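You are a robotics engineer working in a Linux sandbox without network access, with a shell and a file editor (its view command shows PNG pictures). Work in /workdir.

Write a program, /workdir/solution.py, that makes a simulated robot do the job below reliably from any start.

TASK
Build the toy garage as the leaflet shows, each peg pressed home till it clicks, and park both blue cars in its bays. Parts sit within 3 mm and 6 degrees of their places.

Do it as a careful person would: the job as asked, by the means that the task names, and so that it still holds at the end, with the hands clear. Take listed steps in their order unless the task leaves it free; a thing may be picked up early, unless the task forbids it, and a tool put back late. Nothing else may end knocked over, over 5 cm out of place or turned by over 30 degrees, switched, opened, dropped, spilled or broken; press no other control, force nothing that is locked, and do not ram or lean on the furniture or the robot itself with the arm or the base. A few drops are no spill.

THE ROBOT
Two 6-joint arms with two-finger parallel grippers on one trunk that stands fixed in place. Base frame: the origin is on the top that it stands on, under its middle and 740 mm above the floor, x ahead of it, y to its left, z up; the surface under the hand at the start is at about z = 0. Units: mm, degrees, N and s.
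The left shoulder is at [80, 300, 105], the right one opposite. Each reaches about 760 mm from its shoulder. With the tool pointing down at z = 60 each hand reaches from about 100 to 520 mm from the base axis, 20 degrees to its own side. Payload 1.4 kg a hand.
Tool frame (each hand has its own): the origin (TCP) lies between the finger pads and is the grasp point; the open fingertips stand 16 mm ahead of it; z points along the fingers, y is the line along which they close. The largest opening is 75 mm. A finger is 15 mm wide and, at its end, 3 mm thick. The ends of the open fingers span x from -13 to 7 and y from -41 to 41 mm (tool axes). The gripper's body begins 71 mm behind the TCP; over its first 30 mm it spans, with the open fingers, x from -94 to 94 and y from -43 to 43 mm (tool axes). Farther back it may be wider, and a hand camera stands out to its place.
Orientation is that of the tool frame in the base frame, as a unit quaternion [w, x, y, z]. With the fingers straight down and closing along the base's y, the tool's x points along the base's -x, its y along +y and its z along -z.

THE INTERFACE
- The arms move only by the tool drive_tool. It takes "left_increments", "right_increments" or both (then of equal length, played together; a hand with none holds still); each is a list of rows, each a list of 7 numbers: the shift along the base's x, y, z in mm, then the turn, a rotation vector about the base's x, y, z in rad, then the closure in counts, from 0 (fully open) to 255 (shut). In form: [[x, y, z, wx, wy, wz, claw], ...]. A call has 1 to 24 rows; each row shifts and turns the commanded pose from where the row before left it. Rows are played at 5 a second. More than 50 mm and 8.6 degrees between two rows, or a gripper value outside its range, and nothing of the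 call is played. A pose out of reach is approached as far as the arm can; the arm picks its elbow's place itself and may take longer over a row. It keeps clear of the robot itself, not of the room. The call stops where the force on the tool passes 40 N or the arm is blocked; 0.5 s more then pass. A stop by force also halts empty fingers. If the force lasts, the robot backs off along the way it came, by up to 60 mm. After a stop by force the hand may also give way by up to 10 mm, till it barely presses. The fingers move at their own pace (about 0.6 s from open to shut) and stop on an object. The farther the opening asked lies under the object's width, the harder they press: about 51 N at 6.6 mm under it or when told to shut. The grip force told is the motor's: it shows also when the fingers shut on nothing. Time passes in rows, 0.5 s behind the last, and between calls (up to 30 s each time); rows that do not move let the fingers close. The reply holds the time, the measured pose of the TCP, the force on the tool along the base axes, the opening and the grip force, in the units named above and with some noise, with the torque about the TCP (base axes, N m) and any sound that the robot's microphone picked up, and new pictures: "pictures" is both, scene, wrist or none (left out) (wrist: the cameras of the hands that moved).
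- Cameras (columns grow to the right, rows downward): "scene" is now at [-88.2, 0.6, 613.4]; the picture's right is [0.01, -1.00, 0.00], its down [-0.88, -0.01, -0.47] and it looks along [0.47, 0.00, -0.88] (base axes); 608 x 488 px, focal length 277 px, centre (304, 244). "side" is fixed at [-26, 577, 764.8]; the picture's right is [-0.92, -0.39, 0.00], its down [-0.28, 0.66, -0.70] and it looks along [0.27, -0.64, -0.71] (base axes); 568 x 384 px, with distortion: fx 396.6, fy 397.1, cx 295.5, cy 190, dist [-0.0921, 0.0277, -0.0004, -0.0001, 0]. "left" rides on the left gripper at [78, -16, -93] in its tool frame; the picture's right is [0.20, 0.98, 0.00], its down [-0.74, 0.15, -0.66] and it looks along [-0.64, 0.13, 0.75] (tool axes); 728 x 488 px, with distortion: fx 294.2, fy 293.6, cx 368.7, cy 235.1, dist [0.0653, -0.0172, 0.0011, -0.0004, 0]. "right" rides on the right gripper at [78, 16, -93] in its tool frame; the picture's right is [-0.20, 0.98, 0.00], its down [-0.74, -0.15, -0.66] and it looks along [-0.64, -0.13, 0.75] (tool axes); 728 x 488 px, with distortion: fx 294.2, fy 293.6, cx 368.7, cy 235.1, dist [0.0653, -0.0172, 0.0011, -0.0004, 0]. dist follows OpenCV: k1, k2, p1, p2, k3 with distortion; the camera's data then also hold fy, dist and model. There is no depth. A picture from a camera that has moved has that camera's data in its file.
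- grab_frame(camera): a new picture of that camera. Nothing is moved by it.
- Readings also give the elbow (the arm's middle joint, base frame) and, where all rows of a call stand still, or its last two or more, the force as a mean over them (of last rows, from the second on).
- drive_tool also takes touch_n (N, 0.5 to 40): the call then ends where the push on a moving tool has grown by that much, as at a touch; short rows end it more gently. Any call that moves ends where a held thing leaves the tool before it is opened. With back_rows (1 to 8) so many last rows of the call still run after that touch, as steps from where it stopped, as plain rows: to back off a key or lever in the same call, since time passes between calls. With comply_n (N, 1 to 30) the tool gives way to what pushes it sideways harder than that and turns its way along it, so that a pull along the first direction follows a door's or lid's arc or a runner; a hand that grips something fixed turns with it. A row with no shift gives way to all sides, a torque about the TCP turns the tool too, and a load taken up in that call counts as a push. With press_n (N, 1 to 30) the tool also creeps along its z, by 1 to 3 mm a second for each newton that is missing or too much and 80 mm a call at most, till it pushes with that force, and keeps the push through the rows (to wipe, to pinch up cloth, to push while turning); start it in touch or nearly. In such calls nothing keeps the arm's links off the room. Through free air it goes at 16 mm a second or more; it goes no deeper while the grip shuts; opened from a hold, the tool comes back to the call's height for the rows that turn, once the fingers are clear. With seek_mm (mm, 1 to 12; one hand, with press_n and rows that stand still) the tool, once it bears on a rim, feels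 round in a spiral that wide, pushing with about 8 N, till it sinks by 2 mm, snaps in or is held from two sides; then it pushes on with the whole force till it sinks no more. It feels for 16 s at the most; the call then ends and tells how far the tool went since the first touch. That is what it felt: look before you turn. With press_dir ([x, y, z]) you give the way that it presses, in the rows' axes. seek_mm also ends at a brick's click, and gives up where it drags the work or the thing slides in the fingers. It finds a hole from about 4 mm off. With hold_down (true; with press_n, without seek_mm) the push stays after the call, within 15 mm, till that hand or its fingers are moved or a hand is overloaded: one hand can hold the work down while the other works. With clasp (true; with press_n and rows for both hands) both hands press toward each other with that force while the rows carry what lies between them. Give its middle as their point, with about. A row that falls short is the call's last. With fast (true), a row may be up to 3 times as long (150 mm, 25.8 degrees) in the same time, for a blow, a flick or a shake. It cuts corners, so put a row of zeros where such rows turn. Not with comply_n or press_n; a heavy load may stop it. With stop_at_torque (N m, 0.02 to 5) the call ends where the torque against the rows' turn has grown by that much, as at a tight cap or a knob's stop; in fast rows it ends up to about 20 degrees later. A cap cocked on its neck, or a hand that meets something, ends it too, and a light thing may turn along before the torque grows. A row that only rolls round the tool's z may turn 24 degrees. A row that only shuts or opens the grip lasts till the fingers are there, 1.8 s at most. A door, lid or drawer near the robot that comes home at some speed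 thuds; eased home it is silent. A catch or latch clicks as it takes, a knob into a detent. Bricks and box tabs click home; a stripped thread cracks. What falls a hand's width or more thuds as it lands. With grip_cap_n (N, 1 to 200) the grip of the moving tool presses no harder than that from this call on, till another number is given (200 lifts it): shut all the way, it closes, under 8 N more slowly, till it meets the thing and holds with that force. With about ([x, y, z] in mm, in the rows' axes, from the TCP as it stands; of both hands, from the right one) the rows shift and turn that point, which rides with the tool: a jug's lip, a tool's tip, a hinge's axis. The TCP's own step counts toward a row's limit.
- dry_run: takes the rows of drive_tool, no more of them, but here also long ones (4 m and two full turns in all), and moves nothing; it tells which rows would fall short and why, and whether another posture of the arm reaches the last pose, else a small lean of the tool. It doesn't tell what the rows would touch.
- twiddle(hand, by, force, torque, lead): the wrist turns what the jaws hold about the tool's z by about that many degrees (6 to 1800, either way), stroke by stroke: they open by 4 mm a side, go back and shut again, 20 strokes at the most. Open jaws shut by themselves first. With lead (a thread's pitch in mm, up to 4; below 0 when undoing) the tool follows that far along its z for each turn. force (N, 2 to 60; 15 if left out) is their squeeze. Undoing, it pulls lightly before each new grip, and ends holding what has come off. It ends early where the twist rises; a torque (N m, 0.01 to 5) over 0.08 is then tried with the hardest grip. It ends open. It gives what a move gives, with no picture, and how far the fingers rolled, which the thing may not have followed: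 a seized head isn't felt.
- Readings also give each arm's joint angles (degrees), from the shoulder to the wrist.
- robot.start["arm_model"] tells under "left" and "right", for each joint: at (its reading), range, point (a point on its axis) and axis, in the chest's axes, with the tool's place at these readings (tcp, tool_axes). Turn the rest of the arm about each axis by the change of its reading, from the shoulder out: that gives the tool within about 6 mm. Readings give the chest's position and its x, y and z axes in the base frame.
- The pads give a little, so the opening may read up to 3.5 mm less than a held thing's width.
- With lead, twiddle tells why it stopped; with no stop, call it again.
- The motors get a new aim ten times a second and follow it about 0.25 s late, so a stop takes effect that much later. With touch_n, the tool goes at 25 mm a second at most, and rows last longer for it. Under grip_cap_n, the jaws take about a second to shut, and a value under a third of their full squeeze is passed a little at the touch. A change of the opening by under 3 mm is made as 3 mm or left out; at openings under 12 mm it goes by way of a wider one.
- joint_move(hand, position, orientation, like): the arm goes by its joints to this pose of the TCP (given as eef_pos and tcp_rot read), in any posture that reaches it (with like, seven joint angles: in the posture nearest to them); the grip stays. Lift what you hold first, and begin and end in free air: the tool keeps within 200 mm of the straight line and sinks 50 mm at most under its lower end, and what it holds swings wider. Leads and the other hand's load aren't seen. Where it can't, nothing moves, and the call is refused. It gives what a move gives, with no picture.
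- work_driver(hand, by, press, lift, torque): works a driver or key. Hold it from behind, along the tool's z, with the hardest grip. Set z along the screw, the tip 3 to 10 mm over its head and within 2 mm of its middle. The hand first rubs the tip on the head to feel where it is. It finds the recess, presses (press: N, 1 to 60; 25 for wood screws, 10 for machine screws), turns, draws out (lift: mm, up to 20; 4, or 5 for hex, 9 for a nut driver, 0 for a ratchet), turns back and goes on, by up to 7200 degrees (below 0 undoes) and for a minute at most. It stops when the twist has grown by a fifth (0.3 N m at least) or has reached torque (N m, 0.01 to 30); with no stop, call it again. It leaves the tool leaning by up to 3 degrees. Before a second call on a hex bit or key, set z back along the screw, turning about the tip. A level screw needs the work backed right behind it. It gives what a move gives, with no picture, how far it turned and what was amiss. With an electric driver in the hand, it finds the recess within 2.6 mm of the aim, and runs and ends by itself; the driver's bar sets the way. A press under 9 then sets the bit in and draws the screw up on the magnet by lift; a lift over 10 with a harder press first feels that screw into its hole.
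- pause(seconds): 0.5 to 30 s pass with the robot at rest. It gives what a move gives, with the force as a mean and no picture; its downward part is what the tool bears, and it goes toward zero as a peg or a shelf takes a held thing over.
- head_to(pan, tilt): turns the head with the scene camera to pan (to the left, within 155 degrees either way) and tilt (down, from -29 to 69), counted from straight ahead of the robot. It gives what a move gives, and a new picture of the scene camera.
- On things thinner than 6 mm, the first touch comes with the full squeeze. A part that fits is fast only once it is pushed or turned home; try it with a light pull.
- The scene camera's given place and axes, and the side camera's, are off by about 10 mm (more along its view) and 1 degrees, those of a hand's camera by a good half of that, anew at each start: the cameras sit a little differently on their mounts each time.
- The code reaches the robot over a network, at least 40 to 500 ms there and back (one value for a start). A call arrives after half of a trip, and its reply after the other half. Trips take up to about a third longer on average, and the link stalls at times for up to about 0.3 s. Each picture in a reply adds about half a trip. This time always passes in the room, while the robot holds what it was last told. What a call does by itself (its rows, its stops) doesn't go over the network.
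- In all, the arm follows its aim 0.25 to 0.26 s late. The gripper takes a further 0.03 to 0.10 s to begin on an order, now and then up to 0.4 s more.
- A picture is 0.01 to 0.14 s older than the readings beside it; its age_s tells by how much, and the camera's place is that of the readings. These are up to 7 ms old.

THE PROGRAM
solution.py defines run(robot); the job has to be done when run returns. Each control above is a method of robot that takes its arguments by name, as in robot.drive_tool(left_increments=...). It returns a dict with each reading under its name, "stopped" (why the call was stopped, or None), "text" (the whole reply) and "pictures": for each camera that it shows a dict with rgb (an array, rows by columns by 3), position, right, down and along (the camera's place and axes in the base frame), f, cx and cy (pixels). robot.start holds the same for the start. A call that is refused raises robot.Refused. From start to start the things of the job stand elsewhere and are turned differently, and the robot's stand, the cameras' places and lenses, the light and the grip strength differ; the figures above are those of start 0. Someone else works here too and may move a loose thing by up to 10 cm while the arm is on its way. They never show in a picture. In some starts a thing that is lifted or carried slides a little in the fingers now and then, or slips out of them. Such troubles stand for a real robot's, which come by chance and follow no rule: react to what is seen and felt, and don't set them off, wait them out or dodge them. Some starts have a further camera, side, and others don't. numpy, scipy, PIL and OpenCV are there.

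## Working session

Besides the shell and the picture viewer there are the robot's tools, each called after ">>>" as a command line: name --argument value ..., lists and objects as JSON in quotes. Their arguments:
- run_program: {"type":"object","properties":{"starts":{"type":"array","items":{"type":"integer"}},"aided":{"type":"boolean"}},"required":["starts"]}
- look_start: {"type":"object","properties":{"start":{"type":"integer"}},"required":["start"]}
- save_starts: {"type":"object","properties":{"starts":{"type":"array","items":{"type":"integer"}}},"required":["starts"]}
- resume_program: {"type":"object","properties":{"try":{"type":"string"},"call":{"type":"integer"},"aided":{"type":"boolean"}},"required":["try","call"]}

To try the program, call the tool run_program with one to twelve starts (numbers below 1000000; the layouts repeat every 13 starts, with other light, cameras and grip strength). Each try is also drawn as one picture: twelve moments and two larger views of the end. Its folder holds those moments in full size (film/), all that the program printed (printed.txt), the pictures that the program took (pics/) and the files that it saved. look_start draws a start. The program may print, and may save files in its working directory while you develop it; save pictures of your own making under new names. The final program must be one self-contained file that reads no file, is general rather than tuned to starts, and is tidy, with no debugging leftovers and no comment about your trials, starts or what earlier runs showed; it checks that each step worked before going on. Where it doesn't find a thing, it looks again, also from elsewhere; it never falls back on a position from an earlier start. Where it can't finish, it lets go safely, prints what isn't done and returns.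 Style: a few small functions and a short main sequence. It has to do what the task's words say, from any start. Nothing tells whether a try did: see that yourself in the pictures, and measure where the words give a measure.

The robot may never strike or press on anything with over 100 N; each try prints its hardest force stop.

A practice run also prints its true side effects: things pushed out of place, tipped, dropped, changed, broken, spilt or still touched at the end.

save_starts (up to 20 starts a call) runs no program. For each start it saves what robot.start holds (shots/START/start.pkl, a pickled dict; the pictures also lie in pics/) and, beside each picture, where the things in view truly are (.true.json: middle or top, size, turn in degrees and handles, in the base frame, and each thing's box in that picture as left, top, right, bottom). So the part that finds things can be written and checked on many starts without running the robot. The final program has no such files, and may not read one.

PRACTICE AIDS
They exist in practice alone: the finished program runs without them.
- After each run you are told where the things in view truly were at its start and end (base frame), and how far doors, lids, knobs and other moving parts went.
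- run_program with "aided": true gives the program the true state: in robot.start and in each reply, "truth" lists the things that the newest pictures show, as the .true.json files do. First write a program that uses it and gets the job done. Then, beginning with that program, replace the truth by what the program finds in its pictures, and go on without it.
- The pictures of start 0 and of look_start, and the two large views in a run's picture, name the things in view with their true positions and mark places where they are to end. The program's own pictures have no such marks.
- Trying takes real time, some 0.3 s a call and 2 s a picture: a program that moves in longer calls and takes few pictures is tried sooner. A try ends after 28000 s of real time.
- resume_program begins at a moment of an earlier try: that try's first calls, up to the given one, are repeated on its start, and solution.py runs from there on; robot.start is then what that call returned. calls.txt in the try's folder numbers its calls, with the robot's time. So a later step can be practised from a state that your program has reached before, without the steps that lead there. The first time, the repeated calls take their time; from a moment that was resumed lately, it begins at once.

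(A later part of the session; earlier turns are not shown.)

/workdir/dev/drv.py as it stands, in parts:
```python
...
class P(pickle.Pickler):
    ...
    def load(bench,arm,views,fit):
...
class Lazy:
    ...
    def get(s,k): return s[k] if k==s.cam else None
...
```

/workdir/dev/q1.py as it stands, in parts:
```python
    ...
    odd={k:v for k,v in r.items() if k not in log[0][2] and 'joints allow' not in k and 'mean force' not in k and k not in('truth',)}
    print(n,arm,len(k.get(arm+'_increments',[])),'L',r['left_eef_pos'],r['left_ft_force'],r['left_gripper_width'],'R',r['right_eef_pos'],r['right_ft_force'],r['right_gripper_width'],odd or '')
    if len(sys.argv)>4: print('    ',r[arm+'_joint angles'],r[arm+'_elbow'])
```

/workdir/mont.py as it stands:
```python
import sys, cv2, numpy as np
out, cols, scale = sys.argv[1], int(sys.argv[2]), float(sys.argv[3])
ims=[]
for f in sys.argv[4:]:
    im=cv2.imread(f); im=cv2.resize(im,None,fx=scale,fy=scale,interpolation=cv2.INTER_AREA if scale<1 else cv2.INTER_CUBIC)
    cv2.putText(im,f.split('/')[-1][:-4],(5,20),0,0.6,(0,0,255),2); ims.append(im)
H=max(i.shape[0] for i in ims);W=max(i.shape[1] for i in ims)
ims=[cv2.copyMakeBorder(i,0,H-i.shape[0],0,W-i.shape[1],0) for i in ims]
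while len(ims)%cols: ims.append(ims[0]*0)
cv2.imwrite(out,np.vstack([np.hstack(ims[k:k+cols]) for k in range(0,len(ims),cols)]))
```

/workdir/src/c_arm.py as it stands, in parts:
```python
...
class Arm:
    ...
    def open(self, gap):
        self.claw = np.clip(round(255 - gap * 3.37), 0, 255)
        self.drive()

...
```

```bash
cd /workdir && grep -n "without a click" -B60 runs/033_start78/out.txt | cut -c1-190 | tail -75; grep -n "without a click" -A25 runs/033_start78/out.txt | cut -c1-190
```

```text
96-  off [-2.52  5.01 34.43] [-0.58  0.48  0.65]
97-    [263] look right [-0.   -0.56  0.48  0.14 -0.08 -0.09] base:0.90/164 pump:0.87/97 pump:0.78/85
98-      track pillar [0.91 0.85 0.86 0.86 0.65] [ 0.42 -0.4  -0.45 -0.96 -0.19 -0.27]
99-    [263] load right 0.91 slid [ 3.14 -0.45 -2.66 -0.96 -0.92 -0.26] truth-mine [0.31 0.73 0.75] tilt 1/1
100-  off [-0.86 -0.04 13.25] [-0.55  0.1   0.12]
101-  aimed [ 0. -0. -0.] [ 0.77  0.76 13.5 ] [-0.41 -0.39 -1.27]
102-  pecked [-0.32 -0.63  7.3 ] [-0.8  0.2  1.5]
103-  jiggled [-0.13 -1.13  4.73] [-0.7 -0.7  0.2]
104-  down [-0.18  0.33  1.12] [2.  1.4 0.6]
105-  press 10 [-0.55  0.19 -0.18] [ 1.2  0.8 10.5]
106-  press 17 [-0.56 -0.37 -1.17] [ 0.5  1.2 14.7]
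107-    [283] right  {'heard': 'snap'}
108-  press 22 [-0.58 -0.43 -2.57] [ 1.4 -1.1 20.4]
109-== checkpoint 289 pillar cpu 81 clock 432.9
110-pick pillar [ 471.15 -227.22   44.65] right (np.int64(18), np.int64(31)) [ 0.01  0.25 -0.97]
111-  open 49.0 31
112-    [297] look right [ 2.08 -2.37 -1.08 -0.05 -0.01  0.25] pillar:0.96/73 lamp:0.94/102 lamp:0.98/54 tray:0.86/35
113-      track pillar [0.78 0.71 0.73 0.72 0.73] [-1.53 -2.95 -0.54 -0.19  0.08  0.39]
114-  line [-1.67 -0.38  0.82 -0.14 -0.66 -0.39] [1.2 0.1 0.8]
115-    [301] look right [-0.84  0.48  0.26  0.08 -0.15 -0.09] pillar:0.93/72 lamp:0.97/125 lamp:0.97/34 tray:0.87/31
116-      track pillar [0.85 0.78 0.78 0.7  0.8 ] [-0.11 -0.2  -0.49 -0.12  0.02  0.04]
117-  line [-0.93 -0.17 -2.67  0.24 -0.6  -0.26] [0.3 0.  1.6]
118-  at grasp [-0.27  0.12  0.04 -0.12 -0.57 -0.57] [ 1.   1.2 -0.7]
119-  gap 17.0 18 [-0.4 -0.6 -0.6]
120-      track pillar [0.78 0.71 0.68 0.69 0.58] [ 1.76 -0.16 -3.18 -0.67 -1.27  0.1 ]
121-    [319] load right 0.78 slid [ 2.26 -0.17 -3.77 -0.67 -0.62  0.09] truth-mine [ 1.65  2.04 -1.49] tilt 1/1
122-  direct right [3.49 0.73  inf 0.63]
123-seat right [ 0.17 -0.18 -0.97] [  2.35   0.13  53.8   -0.01 165.62  -0.99]
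124-    [325] look right [ 0.52 -1.36  1.33 -1.33 -0.49  0.19] base:0.90/103 pillar:0.56/115
125-      track pillar [0.8  0.7  0.7  0.7  0.71] [ 1.13  0.14 -0.99 -0.71 -0.42 -0.01]
126-    [325] load right 0.80 slid [ 3.42  0.09 -4.75 -0.71 -1.04 -0.  ] truth-mine [ 1.34 -0.79  1.6 ] tilt 0/2
127-  off [-2.17  2.19 36.42] [ 0.27 -1.59  0.66]
128-    [329] look right [-1.03  0.74 -1.39  1.04  0.58 -0.1 ] base:0.92/91 pillar:0.37/89 pump:1.00/15
129-      track pillar [0.82 0.73 0.73 0.75 0.73] [ 0.1   0.01 -0.22 -0.09 -0.49  0.05]
130-    [329] load right 0.82 slid [ 3.56  0.   -4.94 -0.09 -1.53  0.05] truth-mine [ 0.76 -0.24 -0.87] tilt 2/2
131-  off [-1.44  0.23 16.88] [-1.06  1.28 -0.41]
132-  aimed [-0.  0.  0.] [ 1.02  0.89 13.51] [-2.27  2.13  0.76]
133-  pecked [-0.81 -2.17  4.35] [-0.4 -0.1 -0.2]
134-  down [-0.14  0.89  2.35] [1.3 0.9 3. ]
135-  press 10 [ 0.14 -0.15  1.34] [0.6 0.3 9.6]
136-  press 17 [-0.3  -0.54  0.86] [ 0.   0.7 14.5]
137-  press 22 [-0.41 -0.67 -0.84] [ 0.1  1.3 21. ]
138-  press 27 [-2.43 -2.55 -3.78] [-0.1  0.7 22.6]
139-  press 31 [-2.69 -2.92 -4.47] [-0.2  1.2 25.8]
140-  press 35 [-2.8  -3.15 -4.76] [ 0.4  1.1 28.4]
141-  press 39 [-2.93 -3.28 -4.96] [-0.3  1.9 32.4]
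142-    [359] look right [ 3.33  5.18  9.69 -1.66  0.16  0.56] base:0.86/86 pillar:0.64/75 pump:1.00/20
143-      track pillar [0.88 0.73 0.81 0.77 0.74] [ 0.03  0.02 -0.3   0.15 -0.41 -0.09]
144-    [359] load right 0.88 slid [ 3.62  0.03 -5.22  0.15 -1.94 -0.09] truth-mine [2.43 0.79 6.22] tilt 2/1
145-  off [ 0.1  -1.16  0.1 ] [-0.45 -0.32  0.25]
146-  aimed [-0.04  0.1   0.07] [ 0.21 -0.37 11.73] [-2.4   1.    0.54]
147-  pecked [3.6  4.81 4.66] [-1.  -2.6 -1.6]
148-  down [ 2.36  1.31 -3.46] [-0.2  1.7 -2.3]
149-  press 10 [ 1.4  -0.13 -4.99] [-0.6  0.5  0.3]
150-  press 17 [ 0.47 -1.08 -9.71] [-0.4 -0.8  1.2]
151-  press 22 [  0.28  -1.27 -10.51] [-0.8 -0.8  7.5]
152-  press 27 [  0.03  -1.35 -10.81] [-0.2  0.3 14.4]
153-  press 31 [ -0.3   -1.79 -11.32] [-0.2 -0.5 17.4]
154-  press 35 [ -1.07  -2.77 -13.2 ] [-1.  -0.3 20.4]
155-  press 39 [ -2.39  -3.86 -14.81] [-0.3 -0.1 22.2]
156:a pillar goes down without a click
156:a pillar goes down without a click
157-  search [ 460.   -235.39   15.  ] 1 {'pillar': 1} 0
158-  search [ 503.14 -235.81   68.12] 1 {'pillar': 1} 3
159-== checkpoint 409 pillar cpu 94 clock 572.5
160-pick pillar [ 502.75 -235.6    67.67] right (np.int64(18), np.int64(31)) [ 0.18 -0.19 -0.97]
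161-  open 47.9 31
162-    [415] look right [ 1.59 -0.03 -0.05 -0.29 -0.79 -0.41] pillar:0.36/96 lamp:0.28/69 tray:0.66/32 pillar:0.92/74
163-      track pillar [0.89 0.81 0.81 0.82 0.82] [-0.35 -0.82 -0.59  0.01 -0.08  0.1 ]
164-  line [-1.8  -0.88 -5.2  -0.31 -0.45  0.1 ] [0.7 0.2 0.6]
165-    [419] look right [-0.68 -0.76  0.12 -0.1  -0.11  0.03] pillar:0.38/92 lamp:0.25/55 tray:0.65/31 pillar:0.99/72
166-      track pillar [0.88 0.8  0.79 0.77 0.8 ] [-0.92 -1.72 -1.11  0.01 -0.15  0.22]
167-  line [-0.17 -0.   -1.29  0.06  0.14 -0.17] [3.7 1.5 0.7]
168-  at grasp [-0.17 -0.   -1.29  0.06  0.14 -0.17] [3.7 1.5 0.7]
169-  gap 17.0 18 [ 0.  -0.2  0.2]
170-      track pillar [0.87 0.77 0.8  0.79 0.59] [ 1.06 -0.   -2.49 -0.66 -2.02  0.05]
171-    [433] load right 0.87 slid [ 1.21  0.01 -1.51 -0.66 -2.12  0.05] truth-mine [-147.31  274.09  -45.28] tilt 5/6
172-  direct right [1.97 0.66  inf 0.57]
173-seat right [ 0.15 -0.17 -0.97] [  0.74  -0.03  55.7    0.06 167.12  -0.98]
174-  watcher 251 [134.26 254.54  95.79] 1.0 0.53
175-    [445] look left [ 3.77 -2.21 -5.77 -0.51  0.54  0.58] base:0.09/208 pillar:0.26/73 pump:0.16/86 pump:0.51/43
176-    [447] look right [ 0.31  0.34 -0.07 -1.33  1.41  0.57] pillar:0.22/46
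177-a base is not where it was
178-    [451] right  {'the right upper arm leant on something, up to 5 N': ''}
179-the base is not to be seen
180-    [485] right stopped in row 14 (right hand): the held thing left the tool {'heard': 'thud'}
181-the right arm was stopped: stopped in row 14 (right hand): the held thing left the tool; the commanded pose is now the measured one
```

```bash
cd /workdir && cat dev/a1.py; sed -n 1,80p dev/full.py; head -5 runs/033_start78/calls.txt; sed -n '335,358p' runs/033_start78/calls.txt | cut -c1-200
```

```text
from drv import *
np.set_printoptions(precision=1,suppress=True,linewidth=200)
d='../runs/'+sys.argv[1]; a,b=int(sys.argv[2]),int(sys.argv[3])
log=pickle.load(open(d+'/log.pkl','rb'))
js={n:x for n,*x in joint_steps(d)}
for n in range(a,b):
    name,k,r=log[n]
    if name=='dry_run': print(n,'dry',[len(v) for v in k.values()],r['text'][:420].replace('\n',' '))
    elif n in js:
        arm,aims,q0,q1,r=js[n]
        print(n,arm,len(aims)-1,'aim',aims[0],'->',aims[-1],'q',q1, r['stopped'], r[arm+'_joint angles'])
        if len(sys.argv)>4 and n==int(sys.argv[4]): print(aims)
import sys; sys.path.insert(0,'/workdir/dev')
from drv import *
def run(robot): wrap(robot,core.run)
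1 0.2 s grab_frame
2 0.9 s dry_run
3 4.9 s drive_tool
4 5.2 s dry_run
5 9.4 s drive_tool
335 488.9 s drive_tool
336 489.2 s dry_run
337 491.4 s drive_tool
338 491.6 s dry_run
339 493.8 s drive_tool
340 494.1 s dry_run
341 495.4 s drive_tool
342 495.7 s dry_run
343 497.1 s drive_tool
344 497.4 s dry_run
345 498.7 s drive_tool
346 499.0 s dry_run
347 500.4 s drive_tool
348 500.6 s dry_run
349 502.0 s drive_tool
350 502.3 s dry_run
351 503.6 s drive_tool
352 503.9 s dry_run
353 505.3 s drive_tool
354 505.5 s dry_run
355 506.9 s drive_tool
356 507.2 s dry_run
357 509.2 s drive_tool
358 509.4 s dry_run
```

```bash
cd /workdir && for s in 81 86; do echo == $s; grep -n "without a click" -B32 runs/033_start$s/out.txt | grep -E "press|down|pecked|aimed|jiggled|heard|click|off" | cut -c1-150; done
```

```text
== 81
324-  off [ 283.33 -378.31   26.59] [ 2.01  0.46 16.  ]
328-  off [-1.68  5.49 16.9 ] [-0.24 -0.56  0.32]
329-  aimed [-0. -0.  0.] [-1.68  5.49 16.9 ] [-0.24 -0.56  0.32]
330-  pecked [-2.39  3.14  9.58] [0.  0.2 4.6]
331-  jiggled [-1.65  7.45  4.58] [-0.2  1.5  0.8]
332-  down [-2.26  1.14  1.65] [1.  3.5 2.2]
333-  press 10 [-2.13  0.42 -0.85] [ 0.  -1.2  7.3]
334-  press 17 [-1.89 -0.18 -2.25] [-1.3 -1.3 14.3]
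335-  press 22 [-2.22 -0.95 -3.74] [-0.2 -0.1 20.2]
336-  press 27 [-2.13 -1.49 -4.63] [-1.4 -3.  22.6]
337-  press 31 [ -2.56  -3.52 -10.84] [-1.4 -2.7 25.7]
343-  off [-2.45 15.08  3.24] [-0.04  0.41 -0.98]
344-  aimed [-0.04 -0.18  0.12] [-0.8  -0.82 11.  ] [-3.26 -0.51 -0.7 ]
345-  pecked [-1.67 -1.99  7.29] [0.4 0.2 2.5]
346-  jiggled [-2.95 -0.28  1.2 ] [ 0.9 -1.   2. ]
347-  down [-1.24  0.28  1.28] [0.7 4.1 3.4]
348-  press 10 [-1.08 -0.64 -1.01] [0.2 0.4 9.7]
349-  press 17 [-1.29 -1.31 -2.31] [-0.9  0.1 17.2]
350-  press 22 [-1.97 -1.94 -3.82] [-0.1 -0.5 22.1]
351-  press 27 [-2.32 -3.65 -6.52] [-1.6 -2.4 24.5]
352-  press 31 [ -2.63  -4.6  -10.63] [ 0.1  0.5 28.7]
355:a pillar goes down without a click
602-  off [ 0.74  0.85 15.18] [-0.03 -0.2  -0.42]
603-  aimed [-0. -0.  0.] [-0.08  0.09 12.02] [ 0.06  1.1  -0.29]
604-  pecked [-0.58 -0.08  3.18] [-0.2 -0.3 -0.1]
605-  down [-0.05  0.34  1.22] [0.5 0.3 2.6]
606-  press 10 [-0.83 -0.29  0.45] [-0.2 -0.3  9.9]
607-  press 17 [-1.24 -0.03 -1.  ] [ 0.4 -0.4 15.7]
608-  press 22 [-1.84 -0.15 -2.18] [ 0.9 -0.6 19.7]
609-  press 27 [-3.79  0.27 -4.03] [ 0.  -1.2 22.9]
610-  press 31 [-4.21  0.46 -4.41] [ 0.1  0.5 26.1]
611-  press 35 [-5.51  0.55 -4.6 ] [-0.1 -0.2 29.6]
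612-  press 39 [-5.93  0.67 -4.68] [ 0.1  0.2 32.7]
620-  off [-0.21  0.35  0.08] [-0.18 -0.5   0.02]
621-  aimed [ 0.51  0.09 -0.31] [ 0.07  0.24 12.42] [0.11 0.49 0.32]
622-  pecked [ 0.61 -0.26  2.61] [ 0.2  0.  -0.6]
623-  down [ 0.13  0.7  -0.57] [ 1.4 -0.2  0. ]
624-  press 10 [-0.42  0.17 -3.51] [0.9 0.3 0.6]
625-  press 17 [-1.92  0.37 -7.7 ] [0.9 0.3 2. ]
626-  press 22 [ -5.94   1.46 -12.28] [ 1.6 -0.4  6.2]
627-  press 27 [ -6.93   1.62 -12.92] [ 1.8 -0.3 10.3]
628-  press 31 [ -7.6    1.75 -13.39] [ 1.8  0.  13.5]
629-  press 35 [ -8.21   1.84 -13.85] [ 1.7 -0.9 17.6]
630-  press 39 [ -9.62   1.84 -15.11] [ 1.8 -0.2 20.3]
631:a lamp goes down without a click
== 86
426-  off [-3.99  0.98 33.31] [-0.26 -0.04 -0.14]
430-  off [-0.36  0.99 14.02] [-0.   -0.42  0.01]
431-  aimed [-0.  0. -0.] [-0.32 -0.05 11.7 ] [-0.23  0.02  0.4 ]
432-  pecked [-0.39 -0.02  3.1 ] [-1.7  0.3 -1. ]
433-  down [0.59 0.55 2.62] [ 1.3 -0.9  1.4]
434-  press 10 [-1.16  0.52 -0.78] [-0.6 -0.2  7.8]
435-  press 17 [-3.77  1.03 -2.96] [ 0.6 -1.3 15.1]
436-  press 22 [-5.15  0.99 -5.58] [-0.3  0.5 18.8]
437-  press 27 [ -6.91   1.6  -10.73] [ 1.3  0.3 20.3]
438-  press 31 [ -7.27   1.85 -11.59] [-0.1 -0.2 24.3]
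439-  press 35 [ -8.08   2.   -12.74] [ 1.8  0.1 27.7]
440-  press 39 [ -8.83   1.84 -13.1 ] [ 1.5 -1.7 31.1]
444-  off [-3.02  1.32  2.74] [ 0.74 -0.1   0.91]
445-  aimed [ 1.34 -0.17 -1.  ] [ 0.47  0.01 12.23] [0.65 0.32 1.27]
446-  pecked [0.89 0.12 3.54] [-0.4  0.6 -0.9]
447-  down [0.54 0.31 3.98] [ 0.5 -1.1  2.8]
448-  press 10 [-1.21  1.    0.36] [-0.1 -0.6  7.3]
449-  press 17 [-3.77  2.94 -2.76] [-0.7 -2.3 15.1]
450-  press 22 [-4.85  3.19 -4.28] [ 0.  -3.  18.6]
451-  press 27 [ -6.84   3.8  -10.28] [ 2.3 -3.8 23.2]
452-  press 31 [ -7.46   3.77 -11.95] [ 1.6 -5.1 25.4]
453-  press 35 [ -8.01   3.53 -13.2 ] [ 1.6 -4.  28.3]
454-  press 39 [ -8.56   3.27 -13.95] [ 5.1 -5.2 31.6]
455:a sign goes down without a click
542-  off [1.31 1.68 3.65] [ 0.36 -0.13 -1.38]
547-  off [-0.05  0.23  0.59] [ 0.02 -0.27 -0.07]
548-  aimed [-0. -0. -0.] [ 0.39  0.62 10.01] [-0.44  0.32 -0.99]
549-  pecked [0.3  0.78 2.17] [-2.3 -1.7 -1.8]
550-  down [ 1.99  2.8  -2.8 ] [2.  2.7 1.3]
551-  press 10 [ -1.8  -12.07 -14.85] [-0.6  1.3  0.9]
552-  press 17 [ -7.12 -29.49 -35.09] [ 0.2 -0.7  0.1]
553-  press 22 [-10.9  -41.46 -47.65] [ 0.3 -0.5  0.1]
554-  press 27 [-14.09 -54.24 -59.28] [0.2 0.  0.1]
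555-  press 31 [-17.11 -63.28 -66.8 ] [-0.5 -0.3  0.4]
556-  press 35 [-20.53 -74.01 -75.06] [ 0.7 -0.2 -0.2]
557-  press 39 [-23.28 -79.79 -80.78] [ 1.  -0.1  4.3]
562-  off [1.56 2.05 3.19] [ 0.98 -0.97 -0.54]
563-  aimed [ 0.01 -0.57  0.28] [ 0.24  0.47 13.19] [ 1.41 -1.71  1.53]
564-  pecked [0.17 0.17 5.03] [-0.9  0.  -1. ]
565-  jiggled [-1.18 -0.48  1.45] [ 0.8  0.6 -0.6]
566-  down [-0.49  0.71  0.93] [1.7 1.5 0.8]
567-  press 10 [ -4.18 -16.71 -18.55] [ 0.   0.8 -0.3]
568-  press 17 [-10.13 -34.45 -38.16] [-1.  -1.3 -1.2]
569-  press 22 [-12.46 -45.32 -49.89] [0.7 0.4 0.1]
570-  press 27 [-12.94 -55.14 -60.9 ] [ 0.5 -0.9  0. ]
571-  press 31 [-13.25 -62.19 -69.53] [-0.4 -0.7 -0.6]
572-  press 35 [-13.86 -69.63 -77.98] [-0.4 -0.2 -1. ]
573-  press 39 [-14.54 -77.53 -87.12] [-0.4  0.5  0. ]
574:a sign goes down without a click
```

```bash
cd /workdir/dev && cat > /tmp/h.py <<'E'
import sys; sys.path.insert(0,'/workdir/dev')
from drv import *
import glob,collections
cnt=collections.Counter()
for d in sorted(glob.glob('/workdir/runs/033_start*')):
    log=pickle.load(open(d+'/log.pkl','rb'))
    for n,(name,k,r) in enumerate(log):
        if isinstance(r,dict) and ('snap' in r.get('text','') or 'heard' in r):
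            cnt[name,r.get('heard')]+=1
            if name!='drive_tool': print(d[-8:],n,name,r.get('heard'),repr(r['text'][:300]), list(r.keys())[:30])
print(cnt)
E
python /tmp/h.py; sed -n 1,200p drv.py | grep -n "def wrap" -A45
```

```text
Counter({('drive_tool', 'snap'): 91, ('drive_tool', 'thud'): 2})
46:def wrap(robot,body,n0=0):
47-    sys.stdout=open('out.txt','w'); robot=Spy(robot,False); robot.n=n0; hooks(robot)
48-    try: body(robot)
49-    except Exception: print(traceback.format_exc())
50-    print('cpu',time.process_time(),robot.n)
51-    pickle.dump(robot.log,open('log.pkl','wb')); sys.stdout.flush()
52-def rest_of_job(bench):
53-    bench.patience=40; build(bench); withdraw(bench)
54-import re
55-def pic_of(d,n,cam):
56-    "the picture of call n"
57-    fs=sorted((f for f in glob.glob(f'{d}/pics/*.png') if not os.path.basename(f).startswith('000_')),key=lambda f:int(os.path.basename(f).split('_')[0])); log=pickle.load(open(f'{d}/log.pkl','rb'))
58-    k=sum(1 for name,a,r in log[1:n] if a.get('pictures') or name in('grab_frame','head_to')); assert fs[k].endswith(cam+'.png'),fs[k]
59-    return np.ascontiguousarray(cv2.imread(fs[k])[:,:,::-1])
60-def load_log(d):
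61-    "the Spy log with the pictures put back"
62-    log=pickle.load(open(f'{d}/log.pkl','rb')); fs=sorted((f for f in glob.glob(f'{d}/pics/*.png') if not os.path.basename(f).startswith('000_')),key=lambda f:int(os.path.basename(f).split('_')[0])); k=0
63-    for i,(n,a,r) in enumerate(log):
64-        if i and r.get('pictures'):
65-            (cam,p),=r['pictures'].items(); f=fs[k]; k+=1; assert f.endswith(cam+'.png'),(f,cam); r['pictures']=Lazy(cam,p,f)
66-    return log
67-class Lazy:
68-    def __init__(s,cam,base,f): s.cam,s.base,s.f=cam,base,f
69-    def get(s,k): return s[k] if k==s.cam else None
70-    def __getitem__(s,k): return dict(s.base,rgb=np.ascontiguousarray(cv2.imread(s.f)[:,:,::-1]))
71-def crop(v,parts,focus,k=4,half=(75,75),raw=False):
72-    u=v.pixel(apply(v.sees(focus),focus.shape.centre)); x0=int(np.clip(u[0]-half[0],0,728-2*half[0])); y0=int(np.clip(u[1]-half[1],0,488-2*half[1]))
73-    im=draw(v,[] if raw else parts,k,not raw); return im[y0*k:(y0+2*half[1])*k,x0*k:(x0+2*half[0])*k]
74-def replay(d,cp,body,onview,n0=None):
75-    "re-runs body(bench) from a checkpoint on the logged replies"
76-    log=load_log(d); n=int(cp); r=Replay(log); r.k=n-(n0 or 0); bench=undump(f'{d}/cp{n:04d}.pkl',r)
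77-    core.dbg=lambda *a:None; core.dbg_view=lambda b,a,v,f:onview(r.k+(n0 or 0),b,a,v,f)
78-    try: body(bench)
79-    except (AssertionError,IndexError,Trouble) as e: print('replay ended',repr(e))
80-    return bench
81-def next_job(bench):
82-    n=sum(p.carrier is bench.base for p in bench.parts); return list(jobs(bench))[n]
83-def state_at(d,n,n0=0):
84-    "bench, arm, marks, rough as they were at the look of call n; bearings() can be run on them"
85-    bench,name,rough,marks=undump(f'{d}/s{n:04d}.pkl',Fake(None)); arm=bench.arms[name=='right']
86-    arm.picture['rgb']=pic_of(d,n-n0,name); bench.look=lambda a:bench.view(a,a.picture)
87-    return bench,arm,marks,rough
88-def joint_steps(d):
89-    "(call, arm, aims through the call, q before, q after, reply) for each drive"
90-    log=pickle.load(open(f'{d}/log.pkl','rb')); b=Bench(Fake(log[0][2])); T={a:chain(a.foot,a.q)[-1] for a in b.arms}; out=[]
91-    for n,(name,k,r) in enumerate(log):
```

```bash
cd /workdir/dev && sed -n 1,45p drv.py | cut -c1-260; cat > /tmp/h.py <<'E'
import sys; sys.path.insert(0,'/workdir/dev')
from drv import *
d='/workdir/runs/033_start78'
log=pickle.load(open(d+'/log.pkl','rb'))
for n in range(343,350):
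    name,k,r=log[n]
    print(n,name,repr(r['text'][:900]) if name=='dry_run' else (r['clock'],r['right_eef_pos'],r['right_ft_force'],r.get('heard')), list(r.keys()) if name=='dry_run' else '')
E
python /tmp/h.py
```

```text
# development driver: logs, overlays, checkpoints
from dv import *
import traceback, copyreg, io
SHAPES={s.name:s for s in KINDS.values()}; SHAPES.update({f'tray{k}':s for k,s in enumerate(TRAYS)})
class P(pickle.Pickler):
    def persistent_id(s,o):
        if isinstance(o,Shape): return next(k for k,v in SHAPES.items() if v is o)
        if isinstance(o,(Spy,Replay,Fake)): return 'robot'
        if isinstance(o,np.ndarray) and o.dtype==np.uint8 and o.ndim==3: return 'rgb'
def dump(o,f): P(open(f,'wb')).dump(o)
def undump(f,robot=None):
    o=undump_(f,robot); b=o[0] if isinstance(o,tuple) else o
    if isinstance(b,Bench): b.__dict__.setdefault("tried",[]); b.fence(max(440,*[p.centre[0]+20 for p in b.parts]))
    return o
def undump_(f,robot=None):
    class U(pickle.Unpickler):
        def persistent_load(s,k): return robot if k=='robot' else None if k=='rgb' else SHAPES[k]
    return U(open(f,'rb')).load()
PLAIN=None
def hooks(robot):
    def drive(arm,rows,opt,r):
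        odd={k:v for k,v in r.items() if k not in robot.start and 'joints allow' not in k and 'mean force' not in k and k not in('truth',)}
        odd={k:v for k,v in odd.items() if not k.startswith('stop')}
        if odd or r['stopped']: print(f'    [{robot.n}] {arm.name} {str(r["stopped"] or "").replace("; the commanded pose is now the measured one","")} {odd}',flush=True)
    def view(bench,v,found):
        s=' '.join(f'{p.shape.name}:{a:.2f}/{n}' for p,(a,n) in found.items())
        print(f'    [{v.n}] look {v.arm.name} {np.array(v.slack)} {s}',flush=True)
        cv2.imwrite(f'v{v.n:04d}.jpg',draw(v,list(found)+[a.load for a in bench.arms if a.load])[:,:,::-1],[1,92])
    def load(bench,arm,views,fit):
        extra=''
        if robot.truth:
            tb=[t for t in robot.truth if t['name']=='garage base']; c=[t for t in robot.truth if KINDS.get(t['name']) is arm.load.shape]
            if tb and c:
                mine=arm.load.pose; t=min(c,key=lambda t:norm(apply(mine,arm.load.shape.centre)-t['centre']))
                extra=f" truth-mine {apply(inv(truth_part(tb[0]).pose),t['centre'])-apply(inv(bench.base.pose)@mine,arm.load.shape.centre)} tilt {t['tilt']}/{np.degrees(np.arccos(mine[2,2])):.0f}"
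        print(f'    [{robot.n}] load {arm.name} {fit:.2f} slid {six(arm.load.place@arm.grasp)}{extra}',flush=True)
        for v in views: cv2.imwrite(f'h{v.n:04d}.jpg',draw(v,[arm.load])[:,:,::-1],[1,92])
    core.dbg_load=load
    init=View.__init__
    def init2(s,*a,**k): init(s,*a,**k); s.n=robot.n
    View.__init__=init2
    def mark(bench,name):
        dump(bench,f'cp{robot.n:04d}.pkl'); print(f'== checkpoint {robot.n} {name} cpu {time.process_time():.0f} clock {robot.last.get("clock")}',flush=True)
    def state(bench,arm): dump((bench,arm.name,None,None),f's{robot.n:04d}.pkl')
    core.dbg_drive,core.dbg_view,core.dbg_mark,core.dbg_state=drive,view,mark,state
343 drive_tool (497.1, [218.0, -136.7, 69.3], [0.0, 0.7, 14.5], None) 
344 dry_run 'every row is in reach' ['text', 'pictures']
345 drive_tool (498.7, [217.8, -136.9, 67.6], [0.1, 1.3, 21.0], None) 
346 dry_run 'every row is in reach' ['text', 'pictures']
347 drive_tool (500.4, [216.4, -138.3, 64.6], [-0.1, 0.7, 22.6], None) 
348 dry_run 'every row is in reach' ['text', 'pictures']
349 drive_tool (502.0, [216.0, -138.3, 63.9], [-0.2, 1.2, 25.8], None) 
```

```bash
cd /workdir && for r in 018 019 020 021 022 023 024 025 026 027 028 029 030 031 032 033; do n=$(ls -d runs/${r}_start* 2>/dev/null | wc -l); echo $r starts $n noclick $(cat runs/${r}_start*/out.txt runs/${r}_start*/printed.txt 2>/dev/null | grep -c "without a click") snaps $(cat runs/${r}_start*/out.txt 2>/dev/null | grep -c "'snap'") dry $(cat runs/${r}_start*/calls.txt 2>/dev/null | grep -c dry_run) drive $(cat runs/${r}_start*/calls.txt 2>/dev/null | grep -c drive_tool); done; diff <(sed -n '/def drive/,/def call/p' src/c_arm.py) <(sed -n '/    def drive/,/    def learn/p' tmp/final_027.py)
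```

```text
018 starts 3 noclick 0 snaps 16 dry 0 drive 1389
019 starts 1 noclick 0 snaps 0 dry 700 drive 2
020 starts 1 noclick 0 snaps 3 dry 96 drive 481
021 starts 1 noclick 0 snaps 0 dry 22 drive 305
022 starts 7 noclick 0 snaps 48 dry 1620 drive 3593
023 starts 10 noclick 0 snaps 111 dry 3501 drive 8426
024 starts 10 noclick 0 snaps 103 dry 2610 drive 6458
025 starts 10 noclick 2 snaps 105 dry 2789 drive 6938
026 starts 10 noclick 0 snaps 120 dry 2662 drive 6677
027 starts 10 noclick 0 snaps 0 dry 2500 drive 6158
028 starts 4 noclick 0 snaps 42 dry 1124 drive 2765
029 starts 1 noclick 0 snaps 0 dry 167 drive 391
030 starts 1 noclick 0 snaps 0 dry 169 drive 394
031 starts 1 noclick 0 snaps 0 dry 169 drive 401
032 starts 1 noclick 0 snaps 0 dry 665 drive 8
033 starts 10 noclick 5 snaps 91 dry 6173 drive 6167
9,13c9,16
<             if steps[k:k + 24].any() and 'fall short' in self.call('dry_run', **rows)['text']:
<                 if beyond > 0:
<                     return self.drive(way[k + 1:], 0, -0.5, **options)
<                 raise Trouble(f'the {self.name} arm cannot go that way')
<             reply = self.call('drive_tool', **rows, **options)
---
>             try:
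>                 if np.ptp(way[k:k + 25], axis=0).max() > 3 and 'fall short' in self.robot.dry_run(**rows)['text']:
>                     if beyond > 0:
>                         return self.drive(way[k + 1:], 0, -0.5, **options)
>                     raise Trouble(f'the {self.name} arm cannot go that way')
>                 reply = self.robot.drive_tool(**rows, **options)
>             except self.robot.Refused as refusal:
>                 raise Trouble(f'the {self.name} arm refuses: {refusal}')
16,19c19,21
<             dbg_drive(self, rows, options, reply)  #dbg
<             if reply['stopped'] or 'out of reach' in reply['text']:
<                 self.abandon(reply)
<             self.aim = way[:k + 25][-1]
---
>             self.aim = self.q if reply['stopped'] else way[:k + 25][-1]
>             if reply['stopped']:
>                 raise Trouble(f'the {self.name} arm was stopped: {reply["stopped"]}')
21c23
<     def call(self, control, **arguments):
---
>     def learn(self, heading):
```

```bash
cd /workdir && sed -n '/== checkpoint.*pump/,$p' runs/033_start82/out.txt | cut -c1-230 | sed -n '60,150p'
```

```text
    [241] look left [ 0.25 -0.6  -0.7   0.03  0.29  0.02] base:0.92/224
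      track pump [0.9  0.84 0.57 0.84 0.82] [ 0.05  0.02  0.01  0.42  0.13 -0.19]
    [241] load left 0.90 slid [-0.54  0.02 -0.14  0.42  0.04 -0.19] truth-mine [ 0.57 -0.06 -0.05] tilt 3/2
      track pump [0.83 0.8  0.73 0.8  0.76] [ 3.55 -2.48  0.93 -0.68 -0.19  0.41]
      cross 0.83 [ 1.76  0.24 -0.8 ] [ 0.09 -0.11 -0.11]
    [241] load left 0.83 slid [-0.54  0.02 -0.14  0.42  0.04 -0.19] truth-mine [ 0.46 -0.15  0.07] tilt 3/2
  off [ 4.23 -9.27 33.45] [-1.97 -0.   -1.35]
    [245] look right [-0.21 -0.02  0.02 -0.03 -0.06 -0.03] base:0.95/323
    [247] look left [-0.22  0.93 -0.17 -0.14  0.03  0.09] base:0.94/225
      track pump [0.85 0.72 0.71 0.71 0.5 ] [-0.09  0.04  0.2   0.48  0.32 -0.04]
    [247] load left 0.85 slid [-0.63  0.05  0.06  0.48  0.36 -0.04] truth-mine [ 0.08 -0.49  0.13] tilt 1/1
      track pump [0.83 0.76 0.77 0.77 0.76] [ 1.74  0.29 -0.81  0.09 -0.01  0.08]
      cross 0.83 [ 1.4   0.67 -0.35] [0.09 0.15 0.08]
    [247] load left 0.83 slid [-0.63  0.05  0.06  0.48  0.36 -0.04] truth-mine [ 0.23 -0.58  0.05] tilt 1/1
  off [-1.47 -2.07 14.45] [-0.72  0.17 -0.39]
  aimed [-0.  0. -0.] [ 0.42 -0.28 12.11] [ 2.11 -0.58  0.87]
  pecked [-1.05  0.06  3.1 ] [-0.5  0.6  0.9]
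  down [ 0.54 -1.    1.79] [2.1 0.  0.4]
  press 10 [ 0.01 -0.81  0.7 ] [-0.5  1.   7.3]
  press 17 [-0.05 -0.8  -0.  ] [ 0.5  0.2 14.6]
    [265] left  {'heard': 'snap'}
  press 22 [-0.35 -0.8  -1.3 ] [ 0.2 -0.3 20.5]
== checkpoint 271 pump cpu 87 clock 357.6
pick pump [ 349.75 -143.79   12.53] right (np.int64(27), np.int64(40)) [ 0.24 -0.16 -0.96]
  open 51.0 40
    [279] look right [ -5.62 -10.51   3.55   2.52   0.51   0.41] pillar:0.33/57 car:0.32/92 sign:0.18/132 railing:0.33/144 lamp:0.29/106 tray:0.37/35 pump:0.11/99
      track pump [0.12 0.08 0.12 0.11 0.1 ] [-20.06  -9.86  -2.47   0.12  -0.62  -2.42]
a pump is not where it was
  search [ 340.   -183.33   15.  ] 1 {'pump': 1} 0
  search [ 457.47 -202.69   43.32] 1 {'pump': 1} 1
  search [ 473.5  -298.73   10.79] 1 {'pump': 1} 2
  search [338.03 -57.21   9.73] 1 {'pump': 1} 1
  search [340.    16.67  15.  ] 1 {'pump': 1} 0
== checkpoint 305 pump cpu 123 clock 426.5
pick pump [342.15 -60.6   21.03] right (np.int64(45), np.int64(58)) [ 0.17  0.29 -0.94]
  open 74.2 58
    [313] look right [ 3.59 -3.12 -0.15 -2.12 -2.76  0.59] pillar:0.35/93 car:0.55/55 railing:0.30/129 lamp:0.37/79 lamp:0.30/123 tray:0.19/42 pump:0.78/93
      track pump [0.46 0.38 0.44 0.67 0.42] [ 0.81  8.36 -2.87 -0.5   0.34 -2.18]
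  line [-0.83 -0.16 -3.44  0.07 -0.26 -0.13] [-0.3  0.3  1.3]
    [317] look right [-1.68  0.04  2.67 -0.63 -1.55  0.14] pillar:0.35/68 car:0.33/51 car:0.33/67 railing:0.22/136 lamp:0.17/36 lamp:0.24/119 tray:0.41/32 pump:0.69/135
      track pump [0.78 0.71 0.72 0.52 0.47] [ 1.86  6.78  1.24 -0.99  0.45 -1.15]
  line [-0.49 -0.51 -1.8  -0.02 -0.19  0.13] [-0.7 -1.   0.3]
  at grasp [ 0.08  0.9   0.72 -0.73 -0.05 -0.43] [-0.9 -0.3 -0.6]
  gap 44.4 45 [ 0.3 -0.5 -0.4]
      track pump [0.41 0.29 0.53 0.55 0.53] [-12.39  -0.22  -1.8    0.44   4.34  -0.38]
    [333] load right 0.62 slid [-12.36  -0.22  -2.37   0.44   4.38  -0.38] truth-mine [ 5.11 -0.67 -4.72] tilt 89/92
  direct right [inf inf]
  via 15.876060643645381 17.42752407687827
hand over 27 [ 12.52  -8.36 118.69  28.75  25.34  44.89]
      track pump [0.65 0.6  0.57 0.6  0.52] [ 0.2  -0.32 -0.38  0.05  0.65 -0.02]
    [337] load right 0.65 slid [-12.19  -0.31  -2.61   0.05   5.03  -0.02] truth-mine [-4.47 -1.67 -5.24] tilt 45/47
  open 57.4 40
    [345] look left [ 6.43 -7.41  0.38  0.59  0.34  0.12] pump:0.24/25
  line [ 0.01  0.55 -0.99  0.22  0.08 -0.13] [ 0.6 -0.4  1.9]
    [349] look left [ 2.09 -2.48  2.16  0.19 -0.02 -0.24] pump:0.32/22
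  line [ 2.87  0.01 -1.26  0.22  0.05  0.56] [0.2 0.5 0.6]
  at grasp [ 0.54 -0.67 -0.97  0.32 -1.01  0.68] [0.5 0.4 0.5]
  gap 14.2 27 [-0.6  1.6 -0.4]
the left hand has missed
== checkpoint 369 pump cpu 131 clock 509.6
  direct right [inf inf]
  via 18.70550885709764 19.966092861181284
hand over 27 [ 46.52   1.61 122.68   2.25  26.78  61.95]
      track pump [0.5  0.43 0.55 0.56 0.47] [ 4.84 -0.09  0.45  1.18  3.37 -0.66]
    [373] load right 0.63 slid [-7.48  0.1  -1.44  1.21  8.4  -0.61] truth-mine [ 0.22 -0.15 -1.83] tilt 36/35
  open 57.1 40
    [379] look left [ 0.8   0.01  0.54  0.18  0.03 -0.26] pump:0.73/15
  line [ 2.89  0.39 -1.56 -0.08  0.16  0.32] [ 0.7 -0.3  1.1]
  line [-0.87  0.75 -0.38 -0.08 -0.24  0.11] [-0.2 -0.1  1.5]
  at grasp [-0.87  0.75 -0.38 -0.08 -0.24  0.11] [-0.2 -0.1  1.5]
  gap 18.6 27 [ 1.   0.4 -0.4]
    [399] right stopped in row 8 (right hand): the force on the tool passed its limit at 46 N (the readings are from after the stop) (hand on the other arm) {}
the right arm was stopped: stopped in row 8 (right hand): the force on the tool passed its limit at 46 N (the readings are from after the stop) (hand on the other arm); the commanded pose is now the measured one
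    [405] right stopped in row 8 (right hand): the force on the tool passed its limit at 47 N (the readings are from after the stop) (hand on the other arm) {}
the right arm was stopped: stopped in row 8 (right hand): the force on the tool passed its limit at 47 N (the readings are from after the stop) (hand on the other arm); the commanded pose is now the measured one
    [411] right stopped in row 6 (right hand): the force on the tool passed its limit at 44 N (the readings are from after the stop) (hand on the other arm) {}
the right arm was stopped: stopped in row 6 (right hand): the force on the tool passed its limit at 44 N (the readings are from after the stop) (hand on the other arm); the commanded pose is now the measured one
    [417] right stopped in row 4 (right hand): the force on the tool passed its limit at 50 N (the readings are from after the stop) (hand on the other arm) {}
the right arm was stopped: stopped in row 4 (right hand): the force on the tool passed its limit at 50 N (the readings are from after the stop) (hand on the other arm); the commanded pose is now the measured one
    [423] right stopped in row 4 (right hand): the force on the tool passed its limit at 53 N (the readings are from after the stop) (hand on the other arm) {}
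the right arm was stopped: stopped in row 4 (right hand): the force on the tool passed its limit at 53 N (the readings are from after the stop) (hand on the other arm); the commanded pose is now the measured one
    [431] right stopped in row 8 (left hand): the force on the tool passed its limit at 45 N (the readings are from after the stop) (hand on the other arm) {}
the right arm was stopped: stopped in row 8 (left hand): the force on the tool passed its limit at 45 N (the readings are from after the stop) (hand on the other arm); the commanded pose is now the measured one
    [441] right  {'right hand out of reach, approached as far as the arm can': 'row 1 (row 1: joint 4 at its end (1 is at the shoulder); short by 9.0 mm and 3.0 degrees)'}
the right arm was stopped: out of reach
Giving up: the right arm was stopped: out of reach. Not in place: pump, pillar, pillar, pillar, pillar, deck, ramp, sign, lamp, lamp, car, car, railing, railing
the left arm cannot go that way
the left arm cannot go that way
the left arm cannot go that way
cpu 137.533693971 452
```

```bash
cd /workdir && sed -n '1,/== checkpoint 271/p' runs/033_start82/out.txt | cut -c1-210 | head -75; ls runs/033_start82 | head -80 | tr '\n' ' '
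```

```text
  tray [ 353.45 -107.29    0.      0.01   -0.   -179.81] [0.84 0.84 0.84 0.84 0.72 0.61 0.72 0.61]
  tray [329.81 481.18   0.    -0.02  -0.01 179.99] [0.79 0.76 0.79 0.77]
== checkpoint 91 pump cpu 46 clock 124.4
pick pump [365.38  -5.68  12.26] right (np.int64(22), np.int64(35)) [ 0.01 -0.01 -1.  ]
  open 53.1 35
    [97] look right [ 0.75 -0.23 -0.83  0.88 -0.56 -0.1 ] railing:0.94/143 pump:0.97/92 lamp:1.00/41 tray:0.81/36
      track pump [0.94 0.87 0.88 0.87 0.88] [ 0.08  0.28 -1.08  0.34 -0.19 -0.03]
  line [ 0.87  0.82 -1.07 -0.11  0.03 -0.02] [0.2 0.1 2.2]
    [101] look right [ 1.09  1.19 -0.51  0.09  0.09  0.24] railing:0.94/150 pump:1.00/34 pump:0.95/88 lamp:0.95/64 tray:0.81/32
      track pump [0.93 0.86 0.86 0.42 0.86] [ 0.12  0.22 -0.91  0.01 -0.17 -0.05]
  line [ 1.07  0.16 -2.04  0.29 -0.25 -0.19] [ 0.6 -1.5  1.1]
  at grasp [ 0.06  0.46  1.27 -0.14 -0.66 -0.34] [-0.6 -1.  -0.2]
  gap 2.6 22 [-0.6  0.7  0.2]
a pump is not where it was
  search [380.   -23.33  15.  ] 1 {'pump': 1} 0
  search [ 350.97 -145.51   12.78] 1 {'pump': 1} 4
== checkpoint 127 pump cpu 75 clock 196.9
pick pump [ 372.06 -117.49   11.13] left (np.int64(23), np.int64(36)) [ 0.51 -0.03 -0.86]
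  open 36.0 36
    [137] look left [-3.95 -2.41 11.77  1.    2.25  2.27] pillar:0.18/89 pillar:0.00/0 pillar:0.23/44 car:0.20/66 sign:0.20/153 railing:0.36/147 pump:0.26/130 lamp:0.53/51 lamp:0.22/116 tray:0.31/39 pump:0.72/9
      track pump [0.24 0.17 0.85 0.17 0.13] [ 64.34 119.89  -1.75   0.33  -0.73 -24.62]
  line [ 1.89 -0.9   1.9  -0.07  0.14 -0.1 ] [ 0.4 -1.   1.7]
    [141] look left [ 0.51 -0.28 -0.46 -0.01 -0.1  -0.29] pillar:0.50/12 pillar:0.15/101 car:0.11/118 sign:0.25/134 railing:0.27/138 pump:0.25/36 lamp:0.29/97 lamp:0.23/117 tray:0.26/31 pump:0.76/75
      track pump [0.86 0.79 0.83 0.79 0.84] [-0.88 -2.11  0.39  0.12 -0.09  0.18]
  line [ 0.88 -1.16 -0.3   0.26 -0.12  0.  ] [-1.8  3.2 -0.3]
  at grasp [-0.09 -0.22 -0.66 -0.09 -0.3   0.  ] [-1.1 -0.4  0.2]
  gap 22.0 23 [-0.4  1.3 -0.3]
      track pump [0.87 0.8  0.8  0.68 0.52] [ 0.63 -0.01 -1.74  0.11 -0.23  0.11]
    [157] load left 0.87 slid [ 0.76 -0.01 -1.1   0.11  0.05  0.11] truth-mine [-1.68  2.52 -2.99] tilt 89/88
  direct left [inf inf]
  via 12.262832789289849 15.096665742236757
hand over 22 [-20.91  14.33  89.78  28.55 -61.95 -59.97]
      track pump [0.88 0.78 0.78 0.67 0.5 ] [ 0.48 -0.13 -0.41  0.03  0.33 -0.2 ]
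    [161] load left 0.88 slid [ 1.24 -0.13 -1.52  0.03  0.38 -0.2 ] truth-mine [ 0.12  3.87 -1.84] tilt 111/110
  open 52.5 35
    [167] look right [-0.98  1.4  -0.09  0.56  0.39 -0.54] pump:0.99/81
  line [ 2.55  3.98 -1.49 -0.51  0.43  0.19] [-0.8 -1.9 -0.6]
    [171] look right [0.03 0.18 0.08 0.53 0.35 0.05] pump:0.99/93
  line [ 1.89  0.88 -0.35 -0.5   0.19 -0.05] [-0.8 -2.  -1.1]
  at grasp [-0.01 -0.52  0.15 -0.15 -0.41 -0.07] [-0.3 -0.1 -0.4]
  gap 21.2 22 [-0.4  0.5 -0.7]
      track pump [0.83 0.76 0.76 0.76 0.76] [-0.09 -0.04  0.24 -0.07 -0.13  0.04]
    [193] load right 0.83 slid [-0.15 -0.04  0.12 -0.07  0.25  0.04] truth-mine [ 0.7   2.99 -2.27] tilt 111/110
  direct right [inf inf]
  via 6.576033971513896 8.821984006976866
hand over 16 [ 28.37   6.73 106.22  22.15  24.31  95.59]
      track pump [0.88 0.83 0.82 0.83 0.82] [-0.52 -0.16  1.37  0.37  1.65 -0.06]
    [199] load right 0.88 slid [-0.67 -0.16  1.5   0.37  1.9  -0.06] truth-mine [ 0.29  1.94 -1.62] tilt 73/72
  open 47.0 29
    [205] look left [ 1.22  1.05 -1.87 -0.81  0.15  0.68] pump:0.73/73
  line [ 0.97 -1.08 -0.25 -0.09  0.51  0.25] [-1.4  0.8 -0.2]
    [209] look left [ 0.58 -0.38 -1.23 -0.33  0.29 -0.13] pump:0.72/82
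  line [ 1.45 -1.95 -0.11  0.2   0.04  0.02] [-0.5  0.9 -0.2]
  at grasp [ 0.27 -0.81  0.21 -0.06 -0.29  0.76] [-0.4 -0.4  0.2]
  gap 14.5 16 [ 0.7  2.7 -0.5]
      track pump [0.97 0.9  0.9  0.9  0.9 ] [-0.33 -0.03  0.06  0.6  -0.39 -0.28]
    [229] load left 0.97 slid [-0.58 -0.03 -0.15  0.6  -0.1  -0.28] truth-mine [0.63 2.97 0.36] tilt 72/73
  direct left [0.6  0.85]
seat left [-0.01  0.26 -0.97] [  1.3   -0.03  33.6  177.86  -0.31 -23.26]
  watcher 316 [-268.87  -77.56   98.27] 1.0 0.64
    [239] look right [ 0.75 -0.97 -0.17  0.02  0.23  0.05] base:0.94/338
    [241] look left [ 0.25 -0.6  -0.7   0.03  0.29  0.02] base:0.92/224
      track pump [0.9  0.84 0.57 0.84 0.82] [ 0.05  0.02  0.01  0.42  0.13 -0.19]
    [241] load left 0.90 slid [-0.54  0.02 -0.14  0.42  0.04 -0.19] truth-mine [ 0.57 -0.06 -0.05] tilt 3/2
      track pump [0.83 0.8  0.73 0.8  0.76] [ 3.55 -2.48  0.93 -0.68 -0.19  0.41]
      cross 0.83 [ 1.76  0.24 -0.8 ] [ 0.09 -0.11 -0.11]
    [241] load left 0.83 slid [-0.54  0.02 -0.14  0.42  0.04 -0.19] truth-mine [ 0.46 -0.15  0.07] tilt 3/2
  off [ 4.23 -9.27 33.45] [-1.97 -0.   -1.35]
    [245] look right [-0.21 -0.02  0.02 -0.03 -0.06 -0.03] base:0.95/323
    [247] look left [-0.22  0.93 -0.17 -0.14  0.03  0.09] base:0.94/225
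      track pump [0.85 0.72 0.71 0.71 0.5 ] [-0.09  0.04  0.2   0.48  0.32 -0.04]
    [247] load left 0.85 slid [-0.63  0.05  0.06  0.48  0.36 -0.04] truth-mine [ 0.08 -0.49  0.13] tilt 1/1
      track pump [0.83 0.76 0.77 0.77 0.76] [ 1.74  0.29 -0.81  0.09 -0.01  0.08]
      cross 0.83 [ 1.4   0.67 -0.35] [0.09 0.15 0.08]
    [247] load left 0.83 slid [-0.63  0.05  0.06  0.48  0.36 -0.04] truth-mine [ 0.23 -0.58  0.05] tilt 1/1
calls.txt cp0091.pkl cp0127.pkl cp0271.pkl cp0305.pkl cp0369.pkl film film.png h0157.jpg h0161.jpg h0193.jpg h0199.jpg h0229.jpg h0239.jpg h0241.jpg h0245.jpg h0247.jpg h0333.jpg h0337.jpg h0373.jpg log.pkl out.txt pics printed.txt s0009.pkl s0015.pkl s0019.pkl s0025.pkl s0029.pkl s0033.pkl s0037.pkl s0041.pkl s0047.pkl s0051.pkl s0057.pkl s0063.pkl s0069.pkl s0073.pkl s0077.pkl s0081.pkl s0085.pkl s0091.pkl s0097.pkl s0101.pkl s0121.pkl s0127.pkl s0137.pkl s0141.pkl s0157.pkl s0161.pkl s0167.pkl s0171.pkl s0193.pkl s0199.pkl s0205.pkl s0209.pkl s0229.pkl s0235.pkl s0239.pkl s0241.pkl s0245.pkl s0247.pkl s0279.pkl s0283.pkl s0289.pkl s0293.pkl s0299.pkl s0305.pkl s0313.pkl s0317.pkl s0333.pkl s0337.pkl s0345.pkl s0349.pkl s0373.pkl s0379.pkl s0383.pkl solution.py v0097.jpg v0101.jpg 
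```

```bash
cd /workdir && python mont.py tmp/m.png 2 1.0 runs/033_start82/v0101.jpg runs/033_start82/v0137.jpg runs/033_start82/v0141.jpg runs/033_start82/v0279.jpg && sed -n '1,400p' src/h_survey.py | sed -n '/^def search/,$p'
```

```text
def search(bench, views, near, doubtful=()):
    """Looks round, starting near that point, till the whole kit is known."""
    middle = bench.middle
    cells = np.mgrid[-20:500:40, middle - 460:middle + 461:40, 15:16].reshape(3, -1).T
    looks, visited = sum(view.covers(cells) for view in views) + np.zeros(len(cells)), [np.full(3, 9e3)]
    for _ in range(30):
        if missing(bench):
            hints = [part.centre for part in doubtful if (norm(np.array(visited) - part.centre) < 25).sum() < 2]
            target = hints[0] if hints else cells[(norm(cells - near) + 250 * looks).argmin()]
            visited.append(target)
            looks += norm(cells - target) < 50
            seen = look_anywhere(bench, target, views)
            dbg('  search', target, len(seen), {s.name: n for s, n in missing(bench).items()}, len(doubtful))  #dbg
            if seen:
                views += seen
                looks += seen[0].covers(cells)
                low, high = target[:2] - 170, target[:2] + 170
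                doubtful = [part for part in doubtful if part.shape in missing(bench) and norm(part.centre - target) > 100]
                for shape in missing(bench):
                    doubtful += spot(bench, views, shape, low, high, floors_at(bench, shape, low, high), fallen=True)
                del views[:-24]
    bench.fence(max(440, *[part.centre[X] + 20 for part in bench.parts]))


def look_anywhere(bench, target, earlier, floor=90):
    """A picture of the target by the nearer arm that can look at it, with an empty hand if possible."""
    for arm in sorted(bench.arms, key=lambda arm: (bool(arm.load), abs(norm(arm.foot[:2, 3] - target[:2]) - 220))):
        if len(bench.outlooks(arm, target, floor)[0]) > 3:
            bench.park(bench.other(arm))
            return look_at(bench, arm, [target], earlier[-2:], floor)
    return []


def survey(bench):
    """Finds the base, the arms' errors and all the parts."""
    for arm in bench.arms:
        arm.errors = np.zeros(18)
    bench.base = find_base(bench)
    bench.parts, bench.middle = [bench.base], bench.base.centre[Y]
    bench.fence(440)
    views = tour(bench)
    calibrate(bench, views)
    low, high, doubtful = np.array([-60, bench.middle - 520]), np.array([520, bench.middle + 480]), []
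    for shape in missing(bench):
        doubtful += spot(bench, views, shape, low, high, [14 if shape is DECK else 2])
    refine(bench, views, (3, 2))
    search(bench, views, np.median([part.centre for part in bench.parts], 0), doubtful)
    refine(bench, views, (3, 2))
    spot_trays(bench, views, low, high + 20)
```

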